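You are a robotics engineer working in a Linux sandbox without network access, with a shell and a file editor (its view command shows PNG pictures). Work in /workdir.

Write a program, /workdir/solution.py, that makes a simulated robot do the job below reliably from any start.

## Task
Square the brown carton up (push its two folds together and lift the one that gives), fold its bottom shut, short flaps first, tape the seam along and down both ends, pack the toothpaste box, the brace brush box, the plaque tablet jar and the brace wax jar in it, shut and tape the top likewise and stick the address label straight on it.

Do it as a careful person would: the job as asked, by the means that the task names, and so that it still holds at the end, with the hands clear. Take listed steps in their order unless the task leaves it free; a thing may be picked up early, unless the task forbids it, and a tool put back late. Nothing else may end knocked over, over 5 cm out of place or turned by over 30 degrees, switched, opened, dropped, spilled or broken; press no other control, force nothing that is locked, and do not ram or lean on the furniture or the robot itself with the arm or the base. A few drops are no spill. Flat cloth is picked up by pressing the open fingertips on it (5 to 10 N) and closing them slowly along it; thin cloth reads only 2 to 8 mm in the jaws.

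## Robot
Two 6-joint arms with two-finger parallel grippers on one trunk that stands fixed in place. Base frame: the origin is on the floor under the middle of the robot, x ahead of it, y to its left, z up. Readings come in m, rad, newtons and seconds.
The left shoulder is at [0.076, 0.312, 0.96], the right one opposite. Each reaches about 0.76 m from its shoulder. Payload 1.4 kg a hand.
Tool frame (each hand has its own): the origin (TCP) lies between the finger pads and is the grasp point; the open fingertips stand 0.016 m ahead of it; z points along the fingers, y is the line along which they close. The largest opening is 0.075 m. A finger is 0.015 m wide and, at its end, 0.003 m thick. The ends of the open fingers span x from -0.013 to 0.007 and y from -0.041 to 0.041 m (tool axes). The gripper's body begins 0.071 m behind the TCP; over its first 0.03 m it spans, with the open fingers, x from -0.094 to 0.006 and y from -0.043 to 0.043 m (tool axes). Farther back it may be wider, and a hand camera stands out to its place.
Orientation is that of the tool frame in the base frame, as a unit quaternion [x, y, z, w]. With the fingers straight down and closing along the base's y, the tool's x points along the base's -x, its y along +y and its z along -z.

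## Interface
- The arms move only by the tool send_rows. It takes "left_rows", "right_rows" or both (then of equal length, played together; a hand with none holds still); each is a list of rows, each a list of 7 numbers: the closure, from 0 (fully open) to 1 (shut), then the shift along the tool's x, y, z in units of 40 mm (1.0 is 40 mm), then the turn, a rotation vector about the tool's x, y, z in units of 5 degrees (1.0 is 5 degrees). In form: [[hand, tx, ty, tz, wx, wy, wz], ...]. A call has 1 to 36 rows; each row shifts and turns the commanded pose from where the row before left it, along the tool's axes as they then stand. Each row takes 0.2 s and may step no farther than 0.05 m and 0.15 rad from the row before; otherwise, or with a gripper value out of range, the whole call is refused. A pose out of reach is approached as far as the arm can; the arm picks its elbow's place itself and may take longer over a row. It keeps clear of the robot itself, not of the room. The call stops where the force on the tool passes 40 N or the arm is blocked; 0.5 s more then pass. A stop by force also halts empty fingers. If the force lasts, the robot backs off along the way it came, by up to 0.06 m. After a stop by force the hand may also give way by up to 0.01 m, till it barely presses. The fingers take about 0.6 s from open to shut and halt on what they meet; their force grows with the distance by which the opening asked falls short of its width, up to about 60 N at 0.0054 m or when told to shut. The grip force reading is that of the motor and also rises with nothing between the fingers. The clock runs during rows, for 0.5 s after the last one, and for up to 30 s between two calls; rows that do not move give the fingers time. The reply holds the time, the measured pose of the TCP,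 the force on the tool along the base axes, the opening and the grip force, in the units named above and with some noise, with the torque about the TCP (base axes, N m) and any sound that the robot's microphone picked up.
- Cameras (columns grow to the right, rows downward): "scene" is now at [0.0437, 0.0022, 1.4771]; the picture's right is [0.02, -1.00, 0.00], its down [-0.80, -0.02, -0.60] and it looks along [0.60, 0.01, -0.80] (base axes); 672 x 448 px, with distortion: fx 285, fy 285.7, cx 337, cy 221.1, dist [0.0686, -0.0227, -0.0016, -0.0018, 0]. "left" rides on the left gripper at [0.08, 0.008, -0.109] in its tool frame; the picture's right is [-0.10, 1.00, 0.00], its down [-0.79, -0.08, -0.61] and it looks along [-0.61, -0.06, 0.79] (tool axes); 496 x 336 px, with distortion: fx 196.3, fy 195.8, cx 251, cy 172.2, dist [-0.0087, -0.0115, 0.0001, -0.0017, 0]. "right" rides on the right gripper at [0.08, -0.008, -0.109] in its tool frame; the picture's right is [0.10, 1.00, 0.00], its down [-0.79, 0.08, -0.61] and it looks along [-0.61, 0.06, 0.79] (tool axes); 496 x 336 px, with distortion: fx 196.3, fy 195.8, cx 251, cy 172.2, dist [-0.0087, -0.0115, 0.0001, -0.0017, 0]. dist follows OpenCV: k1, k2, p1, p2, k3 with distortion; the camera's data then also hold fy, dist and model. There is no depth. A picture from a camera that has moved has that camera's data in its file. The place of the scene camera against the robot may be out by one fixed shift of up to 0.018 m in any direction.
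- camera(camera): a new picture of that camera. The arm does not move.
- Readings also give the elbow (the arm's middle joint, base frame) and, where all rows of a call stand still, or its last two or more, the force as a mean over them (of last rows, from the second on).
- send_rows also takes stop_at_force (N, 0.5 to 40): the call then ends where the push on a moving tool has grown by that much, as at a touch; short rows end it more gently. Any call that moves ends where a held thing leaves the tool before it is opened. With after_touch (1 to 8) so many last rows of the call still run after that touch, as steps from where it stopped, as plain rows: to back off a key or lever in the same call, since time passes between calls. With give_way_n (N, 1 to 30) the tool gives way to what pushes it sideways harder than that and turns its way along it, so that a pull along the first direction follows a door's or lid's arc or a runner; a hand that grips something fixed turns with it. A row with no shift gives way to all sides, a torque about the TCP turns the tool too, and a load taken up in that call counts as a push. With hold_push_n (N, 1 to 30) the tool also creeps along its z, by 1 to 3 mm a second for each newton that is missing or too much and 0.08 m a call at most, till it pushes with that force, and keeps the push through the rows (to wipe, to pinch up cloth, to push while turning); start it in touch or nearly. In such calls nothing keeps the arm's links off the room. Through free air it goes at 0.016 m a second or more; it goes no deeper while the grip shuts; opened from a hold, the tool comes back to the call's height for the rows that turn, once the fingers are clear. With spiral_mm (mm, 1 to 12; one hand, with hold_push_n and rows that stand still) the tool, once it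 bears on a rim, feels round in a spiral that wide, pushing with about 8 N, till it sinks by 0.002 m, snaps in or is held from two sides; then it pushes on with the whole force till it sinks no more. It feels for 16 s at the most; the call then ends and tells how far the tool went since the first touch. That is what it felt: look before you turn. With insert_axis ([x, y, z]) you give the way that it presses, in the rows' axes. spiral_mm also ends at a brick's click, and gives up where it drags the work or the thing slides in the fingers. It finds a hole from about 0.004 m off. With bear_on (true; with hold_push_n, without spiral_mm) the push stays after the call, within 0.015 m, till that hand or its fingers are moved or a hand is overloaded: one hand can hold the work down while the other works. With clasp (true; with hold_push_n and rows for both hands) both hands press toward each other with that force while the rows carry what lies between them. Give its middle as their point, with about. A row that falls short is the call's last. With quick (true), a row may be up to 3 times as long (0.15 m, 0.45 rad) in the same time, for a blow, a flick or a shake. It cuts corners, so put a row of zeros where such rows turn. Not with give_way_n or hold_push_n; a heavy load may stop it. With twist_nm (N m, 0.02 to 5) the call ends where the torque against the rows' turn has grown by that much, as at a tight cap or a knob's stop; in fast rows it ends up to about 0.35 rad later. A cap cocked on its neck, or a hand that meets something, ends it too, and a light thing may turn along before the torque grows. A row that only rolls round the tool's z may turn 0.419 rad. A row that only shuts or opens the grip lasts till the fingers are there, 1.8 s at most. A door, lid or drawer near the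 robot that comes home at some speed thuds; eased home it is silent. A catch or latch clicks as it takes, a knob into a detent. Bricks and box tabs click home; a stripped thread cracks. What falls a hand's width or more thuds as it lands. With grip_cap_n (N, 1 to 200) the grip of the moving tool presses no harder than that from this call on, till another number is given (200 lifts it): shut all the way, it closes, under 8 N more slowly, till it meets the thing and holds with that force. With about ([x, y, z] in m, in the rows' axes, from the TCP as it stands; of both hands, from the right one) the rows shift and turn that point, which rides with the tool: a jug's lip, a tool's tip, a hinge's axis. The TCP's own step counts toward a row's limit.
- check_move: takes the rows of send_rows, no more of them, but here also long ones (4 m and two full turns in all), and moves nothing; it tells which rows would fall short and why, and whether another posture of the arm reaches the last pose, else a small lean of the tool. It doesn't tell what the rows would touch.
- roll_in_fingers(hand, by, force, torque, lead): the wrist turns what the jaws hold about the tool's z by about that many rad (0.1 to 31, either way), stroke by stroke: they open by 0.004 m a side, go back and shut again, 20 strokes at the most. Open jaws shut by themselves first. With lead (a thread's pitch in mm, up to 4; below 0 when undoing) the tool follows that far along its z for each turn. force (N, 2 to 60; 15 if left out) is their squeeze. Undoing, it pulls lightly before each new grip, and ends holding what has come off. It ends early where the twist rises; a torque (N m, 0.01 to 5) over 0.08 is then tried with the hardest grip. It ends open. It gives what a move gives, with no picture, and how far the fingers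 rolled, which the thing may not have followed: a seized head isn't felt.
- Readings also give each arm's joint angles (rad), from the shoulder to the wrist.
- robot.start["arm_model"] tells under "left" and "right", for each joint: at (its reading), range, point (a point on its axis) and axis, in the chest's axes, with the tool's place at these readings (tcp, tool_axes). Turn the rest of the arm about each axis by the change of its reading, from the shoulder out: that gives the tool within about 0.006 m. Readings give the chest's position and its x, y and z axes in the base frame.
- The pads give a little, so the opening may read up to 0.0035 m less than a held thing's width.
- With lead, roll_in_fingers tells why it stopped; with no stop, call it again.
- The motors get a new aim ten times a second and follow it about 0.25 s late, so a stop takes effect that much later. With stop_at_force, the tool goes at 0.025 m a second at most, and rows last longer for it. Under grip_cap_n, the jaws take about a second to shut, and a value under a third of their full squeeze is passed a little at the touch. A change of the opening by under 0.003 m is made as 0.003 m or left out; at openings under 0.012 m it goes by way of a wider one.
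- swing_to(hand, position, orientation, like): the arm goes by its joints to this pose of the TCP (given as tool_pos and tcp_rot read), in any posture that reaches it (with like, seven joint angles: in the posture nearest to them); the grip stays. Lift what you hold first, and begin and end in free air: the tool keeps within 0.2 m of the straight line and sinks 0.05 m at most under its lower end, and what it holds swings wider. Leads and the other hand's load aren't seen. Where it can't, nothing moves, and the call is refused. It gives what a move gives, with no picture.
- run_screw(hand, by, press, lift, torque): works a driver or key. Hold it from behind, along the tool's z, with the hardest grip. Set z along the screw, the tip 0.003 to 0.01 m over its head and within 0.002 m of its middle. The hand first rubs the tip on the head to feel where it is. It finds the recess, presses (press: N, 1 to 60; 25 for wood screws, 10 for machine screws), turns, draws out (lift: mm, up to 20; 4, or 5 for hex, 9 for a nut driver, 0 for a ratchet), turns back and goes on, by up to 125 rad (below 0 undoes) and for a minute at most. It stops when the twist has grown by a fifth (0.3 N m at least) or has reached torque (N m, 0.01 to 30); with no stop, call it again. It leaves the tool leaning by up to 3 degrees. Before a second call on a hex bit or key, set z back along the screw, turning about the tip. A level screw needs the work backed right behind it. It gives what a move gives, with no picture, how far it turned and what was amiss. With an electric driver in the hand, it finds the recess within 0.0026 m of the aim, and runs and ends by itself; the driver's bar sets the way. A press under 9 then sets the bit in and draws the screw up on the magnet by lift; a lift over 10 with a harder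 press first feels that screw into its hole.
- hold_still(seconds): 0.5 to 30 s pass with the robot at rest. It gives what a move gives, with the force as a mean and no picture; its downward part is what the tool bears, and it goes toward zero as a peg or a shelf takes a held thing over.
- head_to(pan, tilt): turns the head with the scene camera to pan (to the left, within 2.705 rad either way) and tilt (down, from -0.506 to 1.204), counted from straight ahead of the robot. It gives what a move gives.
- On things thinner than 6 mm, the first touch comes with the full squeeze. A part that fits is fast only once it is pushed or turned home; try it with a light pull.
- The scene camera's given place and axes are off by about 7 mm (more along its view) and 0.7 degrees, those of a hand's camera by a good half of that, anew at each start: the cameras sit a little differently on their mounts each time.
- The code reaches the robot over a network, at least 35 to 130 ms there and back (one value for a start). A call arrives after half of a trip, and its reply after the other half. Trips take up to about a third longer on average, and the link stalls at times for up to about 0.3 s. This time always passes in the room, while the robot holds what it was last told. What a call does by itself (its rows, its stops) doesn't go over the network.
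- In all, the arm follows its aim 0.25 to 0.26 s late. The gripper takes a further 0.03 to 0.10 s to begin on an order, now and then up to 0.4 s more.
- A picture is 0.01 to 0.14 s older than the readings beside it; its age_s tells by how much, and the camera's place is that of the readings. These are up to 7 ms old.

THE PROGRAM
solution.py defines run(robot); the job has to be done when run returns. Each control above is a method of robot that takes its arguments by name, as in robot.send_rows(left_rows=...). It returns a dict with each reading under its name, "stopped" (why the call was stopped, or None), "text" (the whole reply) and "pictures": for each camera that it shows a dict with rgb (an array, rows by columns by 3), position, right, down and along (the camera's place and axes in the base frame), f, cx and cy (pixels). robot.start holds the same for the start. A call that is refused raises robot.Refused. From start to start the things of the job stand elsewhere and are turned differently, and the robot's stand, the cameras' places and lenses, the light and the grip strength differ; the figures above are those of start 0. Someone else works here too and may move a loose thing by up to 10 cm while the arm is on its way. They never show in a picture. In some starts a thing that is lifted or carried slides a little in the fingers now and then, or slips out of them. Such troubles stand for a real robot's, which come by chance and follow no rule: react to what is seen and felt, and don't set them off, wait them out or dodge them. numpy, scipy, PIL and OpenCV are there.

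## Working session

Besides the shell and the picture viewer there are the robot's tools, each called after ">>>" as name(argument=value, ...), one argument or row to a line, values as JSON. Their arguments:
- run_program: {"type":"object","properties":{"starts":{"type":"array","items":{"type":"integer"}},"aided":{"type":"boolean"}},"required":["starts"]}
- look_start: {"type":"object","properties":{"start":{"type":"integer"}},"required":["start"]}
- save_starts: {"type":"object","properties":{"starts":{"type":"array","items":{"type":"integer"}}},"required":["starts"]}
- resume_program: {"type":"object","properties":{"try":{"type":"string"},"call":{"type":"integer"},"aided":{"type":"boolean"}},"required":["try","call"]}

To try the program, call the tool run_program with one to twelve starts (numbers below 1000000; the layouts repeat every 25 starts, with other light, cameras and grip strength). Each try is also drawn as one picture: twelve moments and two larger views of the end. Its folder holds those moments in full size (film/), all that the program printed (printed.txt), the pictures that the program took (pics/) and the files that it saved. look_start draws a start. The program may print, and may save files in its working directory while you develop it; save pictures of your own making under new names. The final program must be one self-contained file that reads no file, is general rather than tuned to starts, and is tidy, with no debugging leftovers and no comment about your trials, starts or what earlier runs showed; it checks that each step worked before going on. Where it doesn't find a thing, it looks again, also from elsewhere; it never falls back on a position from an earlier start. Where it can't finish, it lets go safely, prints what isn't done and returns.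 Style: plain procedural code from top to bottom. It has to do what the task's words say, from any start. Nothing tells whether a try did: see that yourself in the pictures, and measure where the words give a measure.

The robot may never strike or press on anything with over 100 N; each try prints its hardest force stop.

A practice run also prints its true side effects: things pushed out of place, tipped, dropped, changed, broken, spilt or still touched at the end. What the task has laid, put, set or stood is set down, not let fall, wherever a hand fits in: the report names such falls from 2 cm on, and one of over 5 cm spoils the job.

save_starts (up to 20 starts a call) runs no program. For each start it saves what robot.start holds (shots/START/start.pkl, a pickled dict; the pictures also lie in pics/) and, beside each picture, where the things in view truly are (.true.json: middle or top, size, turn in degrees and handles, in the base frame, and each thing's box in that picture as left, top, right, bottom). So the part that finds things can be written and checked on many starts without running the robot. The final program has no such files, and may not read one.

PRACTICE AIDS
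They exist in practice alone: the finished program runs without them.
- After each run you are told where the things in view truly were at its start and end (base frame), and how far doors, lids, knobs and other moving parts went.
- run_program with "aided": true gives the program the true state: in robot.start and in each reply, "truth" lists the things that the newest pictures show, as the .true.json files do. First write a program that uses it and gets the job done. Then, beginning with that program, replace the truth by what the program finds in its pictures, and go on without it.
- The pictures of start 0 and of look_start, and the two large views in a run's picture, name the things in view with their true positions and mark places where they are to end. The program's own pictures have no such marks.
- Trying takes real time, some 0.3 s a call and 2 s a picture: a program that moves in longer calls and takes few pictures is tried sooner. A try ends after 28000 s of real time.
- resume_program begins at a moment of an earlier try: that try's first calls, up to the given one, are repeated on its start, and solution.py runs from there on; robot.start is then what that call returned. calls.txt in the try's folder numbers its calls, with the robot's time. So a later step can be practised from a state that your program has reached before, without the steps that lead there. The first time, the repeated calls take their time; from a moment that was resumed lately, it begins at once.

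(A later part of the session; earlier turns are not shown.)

View /workdir/tmp/m.png

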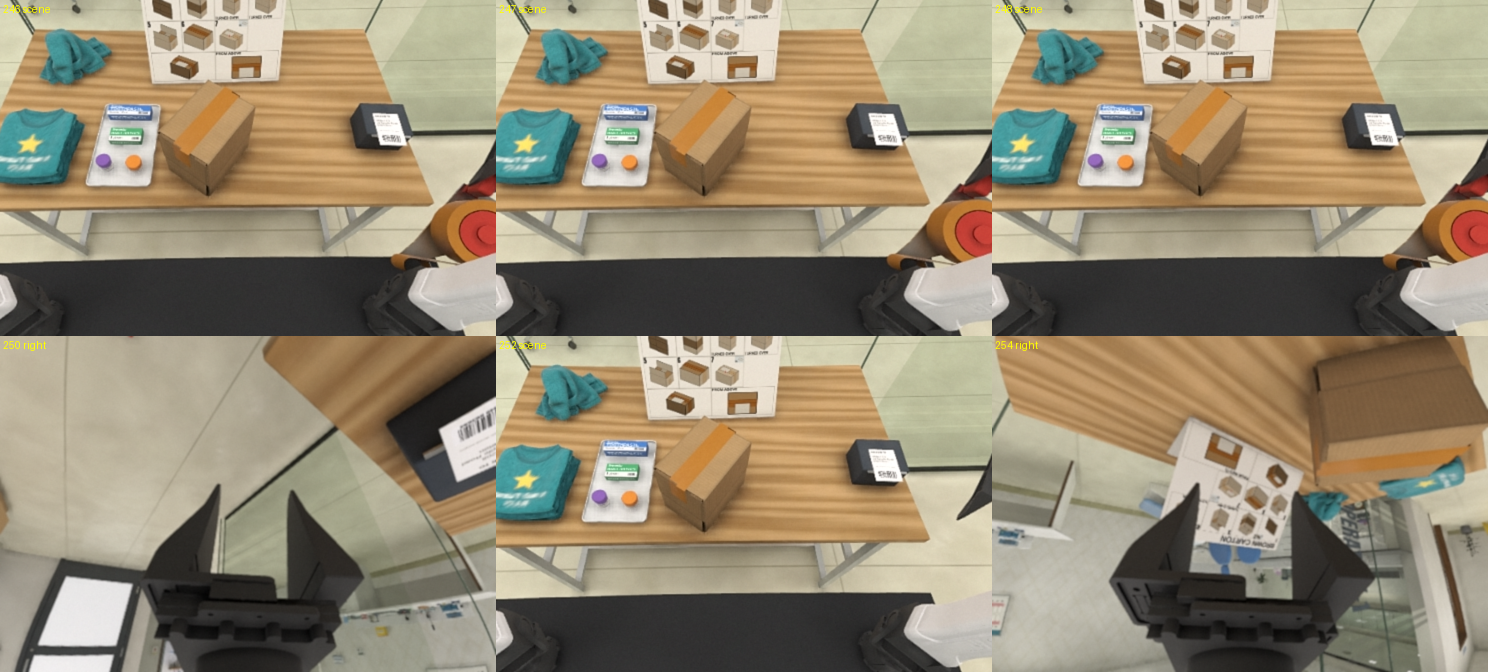

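```bash
cd /workdir && ls && cat dev/eg.py && wc -l dev/core.py dev/job.py
```

```text
dev
pics
runs
shots
solution.py
start0
tmp
tools
def main():
    S.parking = parking_place(); S.held["right"] = None; S.aim["right"] = read_pose("right")
    let_go(); S.taped = True
    find_carton(variant(upper=np.full(4, 90.0)), reach=0.04, flaps=1); tr("start", *gn())
    park_gun(); tr("parked", *gn())
    turn_gun_over(); rest(); tr("flipped", *gn())
    attempt(park_gun); tr("parked", *gn())
  553 dev/core.py
 1277 dev/job.py
 1830 total
```

```bash
cd /workdir && cat dev/core.py
```

```text
"""Square up a flat carton, tape its bottom, pack it, tape its top and label it.

Poses are (position, rotation matrix) in a calibrated frame in which the table top is level.
The carton's own axes are v (across the seam), u (along the seam) and w (toward the flaps being worked).
"""
import re
from contextlib import suppress
from types import SimpleNamespace

import cv2
import numpy as np
from scipy.linalg import block_diag
from scipy.ndimage import gaussian_filter1d, maximum_filter1d, uniform_filter1d
from scipy.optimize import least_squares
from scipy.spatial.transform import Rotation

S = SimpleNamespace()
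SIDES = ("left", "right")
TABLE = 0.74
JAWS = 0.075
TIP = 0.016


class Trouble(Exception):
    """A step did not work out."""


def require(condition, what):
    if not condition:
        raise Trouble(what)


# ---------------------------------------------------------------- geometry

def V(*values):
    return np.array(values, float)


X, Y, Z = np.eye(3)
DOWN = np.diag([-1.0, 1.0, -1.0])


def size(v):
    return float(np.linalg.norm(v))


def unit(v):
    return np.asarray(v, float) / size(v)


def sin(degrees):
    return np.sin(np.radians(degrees))


def cos(degrees):
    return np.cos(np.radians(degrees))


def heading(v):
    return float(np.degrees(np.arctan2(v[1], v[0])))


def wrap(degrees, period=360):
    return (degrees + period / 2) % period - period / 2


def rot(axis, degrees):
    K = np.array([[0, -axis[2], axis[1]], [axis[2], 0, -axis[0]], [-axis[1], axis[0], 0]])
    return np.eye(3) + sin(degrees) * K + (1 - cos(degrees)) * K @ K


def rz(degrees):
    return rot(Z, degrees)


def turned(vector):
    return Rotation.from_rotvec(vector, degrees=True).as_matrix()


def turn_of(R):
    return Rotation.from_matrix(R).as_rotvec(degrees=True)


def lean(azimuth, tilt, roll=0):
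    """Fingers down, then tilted to point toward the azimuth, then rolled about themselves."""
    return rz(azimuth) @ rot(Y, -tilt) @ DOWN @ rz(roll)


def on_table(p, height=0.0):
    return V(p[0], p[1], TABLE + height)


def between(a, b, share, pivot):
    """A pose part way from a to b, such that the tool's point pivot goes straight."""
    R = a[1] @ turned(share * turn_of(a[1].T @ b[1]))
    return (1 - share) * (a[0] + a[1] @ pivot) + share * (b[0] + b[1] @ pivot) - R @ pivot, R


# ---------------------------------------------------------------- the arms' kinematics

LIMITS = np.array([[-148, 173], [-88, 118], [24, 175], [-88, 88], [2, 178], [-118, 118]])
STIFFNESS = np.radians([80, 80, 80, 10, 10, 10])
MIRROR = {"left": -1, "right": 1}
UPPER_ARM, FOREARM, ELBOW_KINK = 0.264, 0.2523, 13.76


def joints(side, p, R):
    """Joint angles in degrees that put the TCP at this pose."""
    s = MIRROR[side]
    wrist = p - 0.1663 * R[:, 2] - 0.044 * R[:, 0] - V(0.06, -0.3 * s, 0.96)
    azimuth = heading(wrist)
    ahead, normal = rz(azimuth).T[:2]
    pitch = wrap(heading([R[:, 2] @ ahead, -R[2, 2]]) - 65) + 65
    below = np.cross(normal, ahead * cos(pitch) - Z * sin(pitch))
    a, b = wrist @ ahead - 0.02 - 0.074 * cos(pitch), wrist[2] + 0.074 * sin(pitch)
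    bend = np.degrees(np.arccos(np.clip((a * a + b * b - UPPER_ARM ** 2 - FOREARM ** 2) / (2 * UPPER_ARM * FOREARM), -1, 1)))
    shoulder = heading([b, a]) - heading([UPPER_ARM + FOREARM * cos(bend), FOREARM * sin(bend)])
    elbow = bend + ELBOW_KINK
    return V(s * azimuth, shoulder, elbow, pitch + 90 - shoulder - elbow,
             90 - s * np.degrees(np.arcsin(np.clip(R[:, 2] @ normal, -1, 1))),
             s * heading([R[:, 0] @ below, R[:, 0] @ np.cross(R[:, 2], below)]))


def links(side, q):
    """TCP position, TCP rotation, and a point on and the direction of each joint's axis."""
    s = MIRROR[side]
    A1 = rz(s * q[0])
    A2 = A1 @ rot(Y, q[1])
    A3 = A2 @ rot(Y, q[2] - 90)
    A4 = A3 @ rot(Y, q[3])
    A5 = A4 @ rz(s * (90 - q[4]))
    R = A5 @ rot(X, s * q[5]) @ rot(Y, 90)
    points = np.cumsum([V(0.06, -0.3 * s, 0.96), A1 @ V(0.02, 0, 0), A2 @ V(0, 0, UPPER_ARM),
                        A3 @ V(0.245, 0, 0.06), A4 @ V(0.074, 0, 0), np.zeros(3)], axis=0)
    axes = np.array([s * Z, A1[:, 1], A1[:, 1], A1[:, 1], -s * A4[:, 2], s * A5[:, 0]])
    return points[-1] + R @ V(0.044, 0, 0.1663), R, points, axes


def bent(side, p, R, change):
    """The pose after the joints have turned by a further small change."""
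    q = joints(side, p, R)
    (a, A), (b, B) = links(side, q)[:2], links(side, q + change)[:2]
    return p + b - a, B @ A.T @ R


# The calibration vector: shift and turn of the scene camera, then for each arm its joint offsets,
# the shift of its foot, and shift and turn of its camera. What is known of the thing in view follows.
FIRST = {"left": 6, "right": 21}
DOUBT = np.r_[[0.009] * 3, [0.5] * 3, np.tile(np.r_[[0.25] * 3, [2.2] * 3, [0.006] * 3, [0.0035] * 3, [0.22] * 3], 2)]
N = len(DOUBT)


def true_pose(side, p, R, x=None):
    x = (S.x if x is None else x)[FIRST[side]:]
    p, R = bent(side, p, R, x[:6])
    return p + x[6:9], R


def motor_pose(side, p, R):
    x = S.x[FIRST[side]:]
    return bent(side, p - x[6:9], R, -x[:6])


def room(side, p, R):
    """Degrees left to the nearest joint limit, with nearness to the robot's trunk counted likewise."""
    p, R = motor_pose(side, p, R)
    q = joints(side, p, R)
    camera, forearm = p + R @ V(0.088, 0, -0.118), links(side, q)[2][3]
    trunk = min(max(camera[0] - 0.18, camera[2] - 0.88), max(forearm[0] - 0.21, forearm[2] - 0.92),
                max(forearm[0] - 0.17, forearm[2] - 0.96))
    return min((q - LIMITS[:, 0]).min(), (LIMITS[:, 1] - q).min(), 500 * trunk)


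def reachable(side, p, R):
    """This pose, or else the one that keeps the working point's place and leans as little as the joints' limits need."""
    def misfit(q):
        a, A = links(side, q)[:2]
        return np.r_[2000 * (a - p + (A - R) @ S.pivot[side]), turn_of(R.T @ A)]

    q, (low, high) = joints(side, p, R), (LIMITS + [2, -2]).T
    if (low <= q).all() and (q <= high).all():
        return p, R
    return links(side, least_squares(misfit, np.clip(q, low + 1, high - 1), bounds=(low, high), max_nfev=30).x)[:2]


def loaded(side, p, R, *loads):
    """The aim at which the soft arm stands at (p, R) while it exerts the (force, point) loads."""
    points, axes = links(side, joints(side, p, R))[2:]
    torque = sum(np.cross(axes, point - points) @ force for force, point in loads)
    return bent(side, p, R, torque / STIFFNESS)


def at(side, point, R, force=None, gap=None):
    """A way point with the fingertips at a point, pushing with a force, and the jaws this far apart."""
    p = point - R[:, 2] * TIP
    if force is not None:
        p, R = loaded(side, p, R, (V(*force), point))
    return p, R, gap


# ---------------------------------------------------------------- moving

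REST = {side: (V(0.24, -0.46 * s, 1.0), rz(-35 * s) @ DOWN) for side, s in MIRROR.items()}


def read_pose(side):
    return V(*S.reply[side + "_tool_pos"]), Rotation.from_quat(S.reply[side + "_tcp_rot"]).as_matrix()


def pose(side):
    return true_pose(side, *read_pose(side))


def aim(side):
    return true_pose(side, *S.aim[side])


def tips(side):
    p, R = pose(side)
    return p + R[:, 2] * TIP


def opening(side):
    return S.reply[side + "_gripper_width"]


def short_steps(paths):
    """The paths with further poses put in wherever a step is longer than a row may be."""
    now, steps = dict(S.aim), {side: [] for side in paths}
    for stage in zip(*paths.values()):
        count = 1 + int(max(max(size(p - now[side][0]) / 0.048, size(turn_of(now[side][1].T @ R)) / 8.4)
                            for side, (p, R, _) in zip(paths, stage)))
        for side, (p, R, gap) in zip(paths, stage):
            steps[side] += [(*between(now[side], (p, R), k / count, np.zeros(3)), gap) for k in range(1, count + 1)]
            now[side] = p, R
    return steps


def play(paths, excuses=3, **options):
    """Send equally long paths of (position, rotation, gap), as the motors reckon them, for one or both hands.

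    The path goes on after a row that fell a little short, and after empty fingers have brushed something.
    """
    paths = short_steps(paths)
    for first in range(0, max(map(len, paths.values())), 36):
        rows, ends = {}, {}
        for side, path in paths.items():
            p, R = S.aim[side]
            rows[side + "_rows"] = []
            for q, Q, gap in path[first:first + 36]:
                row = [1 - gap / JAWS, *(R.T @ (q - p) / 0.04), *(turn_of(R.T @ Q) / 5)]
                rows[side + "_rows"].append([float(value) for value in row])
                p, R = q, Q
            ends[side] = (p, R), gap
        try:
            S.reply = S.robot.send_rows(**rows, **options)
        except S.robot.Refused as reason:
            raise Trouble(f"a move was refused ({reason})")
        text, stopped = S.reply["text"], S.reply["stopped"]
        S.heard += re.findall(r"\b(rip|snap)\b", text)
        cut = stopped or ("out of reach" in text and "out of reach")
        for side, (end, gap) in ends.items():
            S.aim[side], S.gap[side] = read_pose(side) if cut else end, gap
        if cut:
            short = re.search(r"row (\d+) \(.*short by ([\d.]+) m", text)
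            emptied = re.search(r"row (\d+) \((\w+) hand\): the held thing left", cut)
            if excuses and short and not stopped and float(short[2]) < 0.015:
                done = int(short[1])
            elif excuses and emptied and not S.held[emptied[2]]:
                done = int(emptied[1]) - 1
            else:
                if emptied:
                    S.held[emptied[2]] = None
                raise Trouble(f"a move was cut short ({cut})")
            return play({side: path[first + done:] or path[-1:] for side, path in paths.items()}, excuses - 1, **options)


def travel(ways, leg, wait, options):
    """Lead the hands through their way points together; leg says how one leads to the next. Jaws that hold a thing stay shut."""
    ways = {side: way if isinstance(way, list) else [way] for side, way in ways.items() if way is not None}
    now = {side: (*aim(side), S.gap[side]) for side in ways}
    paths = {side: [] for side in ways}
    for i in range(max(map(len, ways.values()))):
        legs = {}
        for side, way in ways.items():
            goal = (*way[min(i, len(way) - 1)][:2 if S.held[side] else 3], None)
            goal = tuple(old if new is None else new for old, new in zip(now[side], goal))
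            legs[side], now[side] = leg(side, now[side], goal), goal
        count = max(int(steps) + 1 for steps, _ in legs.values())
        for side, (_, place) in legs.items():
            poses = [reachable(side, *motor_pose(side, *place(k / count))) for k in range(1, count + 1)]
            paths[side] += [(p, R, now[side][2]) for p, R in poses]
    play({side: path + path[-1:] * wait for side, path in paths.items()}, **options)


def go(left=None, right=None, step=0.04, turn=7.0, wait=0, **options):
    """Straight lines of each hand's working point, by at most step metres and turn degrees a row."""
    def leg(side, a, b):
        pivot = S.pivot[side]
        shift = max(size(b[0] + b[1] @ pivot - a[0] - a[1] @ pivot), size(b[0] - a[0]))
        return max(shift / step, size(turn_of(a[1].T @ b[1])) / turn), lambda f: between(a, b, f, pivot)
    travel({"left": left, "right": right}, leg, wait, options)


def swing(left=None, right=None, wait=0, **options):
    """Straight lines in joint space, for long ways through free air."""
    def leg(side, a, b):
        q, r = joints(side, *a[:2]), joints(side, *b[:2])
        way = [links(side, q + f * (r - q))[:2] for f in np.linspace(0, 1, 9)]
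        steps = max(max(size(n[0] - m[0]) / 0.043, size(turn_of(m[1].T @ n[1])) / 7.5) for m, n in zip(way, way[1:]))
        return 8 * steps, lambda f: b[:2] if f == 1 else links(side, q + f * (r - q))[:2]
    travel({"left": left, "right": right}, leg, wait, options)


def grip(side, gap, cap=200, wait=3, thing=None):
    """Move the jaws alone, and note what they hold from now on."""
    S.held[side] = None
    try:
        go(**{side: (*aim(side), gap)}, wait=wait, grip_cap_n=cap)
    finally:
        S.held[side] = thing


def rest(*sides):
    """Straight up out of the work, then out of the scene camera's view."""
    ways = {}
    for side in sides or SIDES:
        p, R = aim(side)
        if size(p - REST[side][0]) > 0.02:
            high = [V(p[0], p[1], z) for z in np.arange(p[2], 0.985, 0.02) if room(side, V(p[0], p[1], z), R) > 0]
            ways[side] = [(high[-1] if high else p, R), REST[side]]
    if ways:
        swing(**ways)


# ---------------------------------------------------------------- seeing

def camera_pose(name, picture, x):
    p, R = V(*picture["position"]), np.array([picture["right"], picture["down"], picture["along"]], float).T
    if name == "scene":
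        return p + x[:3], turned(x[3:6]) @ R
    offset, mount = S.mount[name]
    R = R @ mount.T
    p, R = true_pose(name, p - R @ offset, R, x)
    x = x[FIRST[name]:]
    return p + R @ (offset + x[9:12]), R @ turned(x[12:15]) @ mount


def develop(name, picture):
    """The undistorted picture with its camera's calibrated pose. Its log colours make shading additive."""
    K = np.array([[picture["f"], 0, picture["cx"]], [0, picture["fy"], picture["cy"]], [0, 0, 1]])
    rgb = cv2.undistort(np.ascontiguousarray(picture["rgb"]), K, np.array(picture["dist"], float))
    p, R = camera_pose(name, picture, S.x)
    return SimpleNamespace(name=name, picture=picture, rgb=rgb, log=np.log(rgb.astype(np.float32) + 8), K=K, p=p, R=R)


def look(name):
    return develop(name, S.robot.camera(camera=name)["pictures"][name])


def pixels(view, points, camera=None):
    p, R = camera or (view.p, view.R)
    q = (points - p) @ R @ view.K.T
    return q[..., :2] / np.maximum(q[..., 2:], 1e-3)


def hidden(eye, points, quads):
    origin, a, b = quads[:, 0], quads[:, 1] - quads[:, 0], quads[:, 3] - quads[:, 0]
    normal, rays = np.cross(a, b), points - eye
    t = ((origin - eye) * normal).sum(1) / (rays @ normal.T + 1e-12)
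    hit = eye + t[..., None] * rays[:, None] - origin
    s, r = (hit * a).sum(2) / (a * a).sum(1), (hit * b).sum(2) / (b * b).sum(1)
    before = (t > 0) & ((1 - t) * np.linalg.norm(rays, axis=1)[:, None] > 0.004)
    return (before & (abs(s - 0.5) < 0.52) & (abs(r - 0.5) < 0.52)).any(1)


def outline(view, shape, z, spacing):
    """Samples on the visible edges: a function giving their pixels for any z, and their normals."""
    def camera(z):
        return view.p + z[:3], turned(z[3:6]) @ view.R

    def edges(z):
        quads = shape(z[6:])
        return quads.reshape(-1, 3), np.roll(quads, -1, 1).reshape(-1, 3)

    def place(z, ahead=0.0):
        a, b = edges(z)
        return pixels(view, a[i] + (f + ahead) * (b - a)[i], camera(z))

    (a, b), (eye, R) = edges(z), camera(z)
    counts = np.linalg.norm(a - b, axis=1) * view.K[0, 0] / np.linalg.norm((a + b) / 2 - eye, axis=1) / spacing
    counts = np.clip(counts, 1, 40).astype(int)
    i, f = np.repeat(np.arange(len(a)), counts), np.concatenate([(np.arange(k) + 0.5) / k for k in counts])[:, None]
    points, uv = a[i] + f * (b - a)[i], place(z)
    keep = ~hidden(eye, points, shape(z[6:])) & ((points - eye) @ R[:, 2] > 0.03)
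    keep &= (uv > 2).all(1) & (uv < V(*view.log.shape[1::-1]) - 3).all(1)
    i, f, uv = i[keep], f[keep], uv[keep]
    keep = ~np.triu(np.linalg.norm(uv[:, None] - uv, axis=2) < 0.6 * spacing, 1).any(0)
    i, f = i[keep], f[keep]
    along = place(z, 0.01) - place(z)
    return place, along[:, ::-1] * [1, -1] / np.linalg.norm(along, axis=1)[:, None]


def edge_strength(view, uv, normal, reach, brown):
    """Edge strength at each half pixel along each sample's normal, and where a gripper hides it."""
    across, along = np.arange(-reach - 6, reach + 6.1, 0.5), np.arange(-4, 5)
    grid = uv[:, None, None] + across[:, None, None] * normal[:, None, None] + along[:, None] * (normal[:, ::-1] * [1, -1])[:, None, None]
    colour = cv2.remap(view.log, grid.reshape(len(uv), -1, 2).astype(np.float32), None, cv2.INTER_LINEAR, borderValue=(2, 2, 2))
    colour = colour.reshape(len(uv), len(across), len(along), 3).mean(2)
    light, warmth = colour.mean(2), colour[..., 0] - colour[..., 2]
    both = np.stack([light, 2 * warmth], 2)
    steps = 2 * (gaussian_filter1d(both, 2, 1, order=1) - gaussian_filter1d(both, 5, 1, order=1))
    lines = 3.5 * gaussian_filter1d(both, 2.2, 1, order=2)
    e = np.sqrt((steps ** 2 + lines ** 2).sum(2))
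    e = e / (e + 1.5 * uniform_filter1d(np.minimum(e, 0.03), 41, 1) + 0.004)
    e = e ** 3 * (e >= maximum_filter1d(e, 7, 1))
    dark = maximum_filter1d((warmth < 0.2) & (light < 4.4), 11, 1) & brown
    if brown:
        e = np.where(dark, 0.012, e * maximum_filter1d((warmth > 0.25) & (warmth < 1.0), 15, 1))
    return e[:, 12:-12], dark[:, 12:-12]


def fit(view, shape, mean, covariance, brown=True):
    """Match a shape's edges to a picture.

    The unknowns z are a shift and a turn of the camera followed by the shape's parameters. Many guesses
    drawn from their prior climb to the nearest edges together and the best one is refined.
    """
    root, n = np.linalg.cholesky(covariance), len(mean)
    y, random = np.zeros(n), np.random.default_rng(0)
    for spread, blurs in ((1, (10, 7, 5, 3.5, 2.5, 2, 2)), (0.25, (5, 3.5, 2.5, 2, 1.5)), (0.05, (2, 1.5, 1.5))):
        z = mean + root @ y
        place, normal = outline(view, shape, z, 3.5 if view.name == "scene" else 6)
        if len(normal) < 15:
            return SimpleNamespace(z=mean, covariance=covariance, score=0, share=0, count=0)
        uv = place(z)
        J = np.stack([((place(z + 0.05 * column) - uv) * normal).sum(1) / 0.05 for column in root.T], 1)
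        JJ = (J[:, :, None] * J[:, None]).reshape(len(J), -1)
        reach = int(min(2.5 * spread * np.median(np.linalg.norm(J, axis=1)) + 6, 60))
        strength, dark = edge_strength(view, uv, normal, reach, brown)
        offsets, rows = np.arange(strength.shape[1]) / 2 - reach, np.arange(len(uv))
        count = int(300 * spread)
        guesses = spread * random.normal(size=(count, n)) * random.uniform(0.2, 1.2, (count, 1))
        for blur in blurs:
            mass, moment = (2.5 * blur * gaussian_filter1d(t, blur, 1, mode="constant") for t in (strength, strength * offsets))
            for _ in range(3):
                k = np.clip(np.rint(2 * (guesses @ J.T + reach)).astype(int), 0, len(offsets) - 1)
                near = mass[rows, k]
                weight = 1.2 * near / (near + 0.1) / blur ** 2
                information = (weight @ JJ).reshape(-1, n, n) + np.eye(n)
                pull = (weight * moment[rows, k] / (near + 1e-9)) @ J - y
                guesses = np.linalg.solve(information, pull[..., None])[..., 0]
        scores = 0.3 * np.log(1 + near / 0.1).sum(1) - ((guesses + y) ** 2).sum(1) / 2
        best = np.argmax(scores)
        y = y + guesses[best]
    seen = ~dark[rows, k[best]]
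    hits = int((near[best] > 0.12)[seen].sum())
    return SimpleNamespace(z=mean + root @ y, covariance=root @ np.linalg.solve(information[best], root.T),
                           score=scores[best], share=hits / max(seen.sum(), 1), count=hits)


def follow(doubt):
    """Begin to estimate a new thing whose parameters are zero within these doubts."""
    S.x = np.r_[S.x[:N], np.zeros(len(doubt))]
    S.P = block_diag(S.P[:N, :N], np.diag(np.square(doubt)))


def sight(view, shape, brown=True):
    """Fit the followed thing in a view. The result's x and P are what the estimate would become (a Kalman step)."""
    view.p, view.R = camera_pose(view.name, view.picture, S.x)
    H = block_diag(np.zeros((6, N)), np.eye(len(S.x) - N))
    for k in range(N):
        p, R = camera_pose(view.name, view.picture, S.x + 0.1 * DOUBT[k] * (np.arange(len(S.x)) == k))
        H[:6, k] = np.r_[p - view.p, turn_of(R @ view.R.T)] / (0.1 * DOUBT[k])
    noise = np.r_[[0.001] * 3, [0.05] * 3] if view.name == "scene" else np.r_[[0.0015] * 3, [0.25] * 3]
    prior = H @ S.P @ H.T + np.diag(np.r_[noise, np.full(len(S.x) - N, 1e-5)] ** 2)
    mean = np.r_[np.zeros(6), S.x[N:]]
    result = fit(view, shape, mean, prior, brown)
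    gain = np.linalg.solve(prior, H @ S.P).T
    result.x, result.P = S.x + gain @ (result.z - mean), S.P - gain @ (prior - result.covariance) @ gain.T
    return result


def believe(result):
    S.x, S.P = result.x, (result.P + result.P.T) / 2


def begin(robot):
    S.robot, S.reply, S.heard, S.taped = robot, robot.start, [], False
    S.x, S.P = np.zeros(N), np.diag(DOUBT ** 2)
    S.aim = {side: read_pose(side) for side in SIDES}
    S.gap, S.held = dict.fromkeys(SIDES, JAWS), dict.fromkeys(SIDES)
    S.pivot = {side: TIP * Z for side in SIDES}
    S.mount, S.tint, S.home = {}, {}, None
    S.box = carton(V(0.45, 0.03), 0, 178, lying=True)
    for side in SIDES:
        (p, R), picture = S.aim[side], robot.start["pictures"][side]
        axes = Rotation.from_matrix(np.array([picture["right"], picture["down"], picture["along"]], float).T).as_matrix()
        S.mount[side] = R.T @ (V(*picture["position"]) - p), R.T @ axes


# ---------------------------------------------------------------- the carton's shape

WIDTH, LENGTH, BOARD = 0.14, 0.2, 0.0035
HINGE = (0.0505, 0.0467)
FLAP = (0.0705, 0.072)


def panels(skew, upper, lower):
    """Middle planes of walls and flaps in the carton's axes. upper: angles of the far, left, near and right flap."""
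    a, b = WIDTH / 2 * V(sin(skew), cos(skew), 0), LENGTH / 2 * Y
    corners, quads = [a - b, a + b, b - a, -a - b], []
    for i in range(4):
        edge = unit(corners[(i + 1) % 4] - corners[i])
        inward, half = V(-edge[1], edge[0], 0), HINGE[i % 2] * Z
        p, q = corners[i] - inward * BOARD / 2, corners[(i + 1) % 4] - inward * BOARD / 2
        quads.append([p - half, q - half, q + half, p + half])
        p, q = p + 0.002 * edge, q - 0.002 * edge
        for sign, angle in ((1, upper[i]), (-1, lower)):
            flap = FLAP[i % 2] * (sign * Z * cos(angle) + inward * sin(angle))
            quads.append([p + sign * half, q + sign * half, q + sign * half + flap, p + sign * half + flap])
    return np.array(quads)


def changed(box, t):
    """The carton with its place, yaw, skew and flap angles changed by t."""
    return SimpleNamespace(c=box.c + V(t[0], t[1], 0), yaw=box.yaw + t[2], skew=box.skew + t[3],
                           upper=box.upper + t[4:8], lower=box.lower, lying=box.lying)


def carton_quads(box):
    """box.c is the middle of the face that it rests on."""
    quads = panels(box.skew, box.upper, box.lower)
    if box.lying:
        quads = (quads - quads[6].mean(0)) @ rot(Y, -90).T + Z * BOARD / 2
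    else:
        quads = quads + Z * (HINGE[0] + (BOARD / 2 if box.lower else FLAP[0]))
    return quads @ rz(box.yaw).T + box.c


def carton(c, yaw, skew, upper=(0, 0, 0, 0), lower=0, lying=False):
    return SimpleNamespace(c=on_table(c), yaw=yaw, skew=skew, upper=V(*upper), lower=lower, lying=lying)


def shape_of(box):
    """The panels whose edges show, as a function of the changes t. Of a shut top only the rim shows."""
    def quads(t):
        panel = carton_quads(changed(box, t))
        if box.upper.min() < 80:
            return panel
        walls = panel[::3] + V(0, 0, 1, 1)[:, None] * Z * (HINGE[0] + BOARD - V(*HINGE, *HINGE))[:, None, None]
        return np.r_[walls, panel[2::3][:0 if box.lower else 4], walls[None, :, 3]]
    return quads
```

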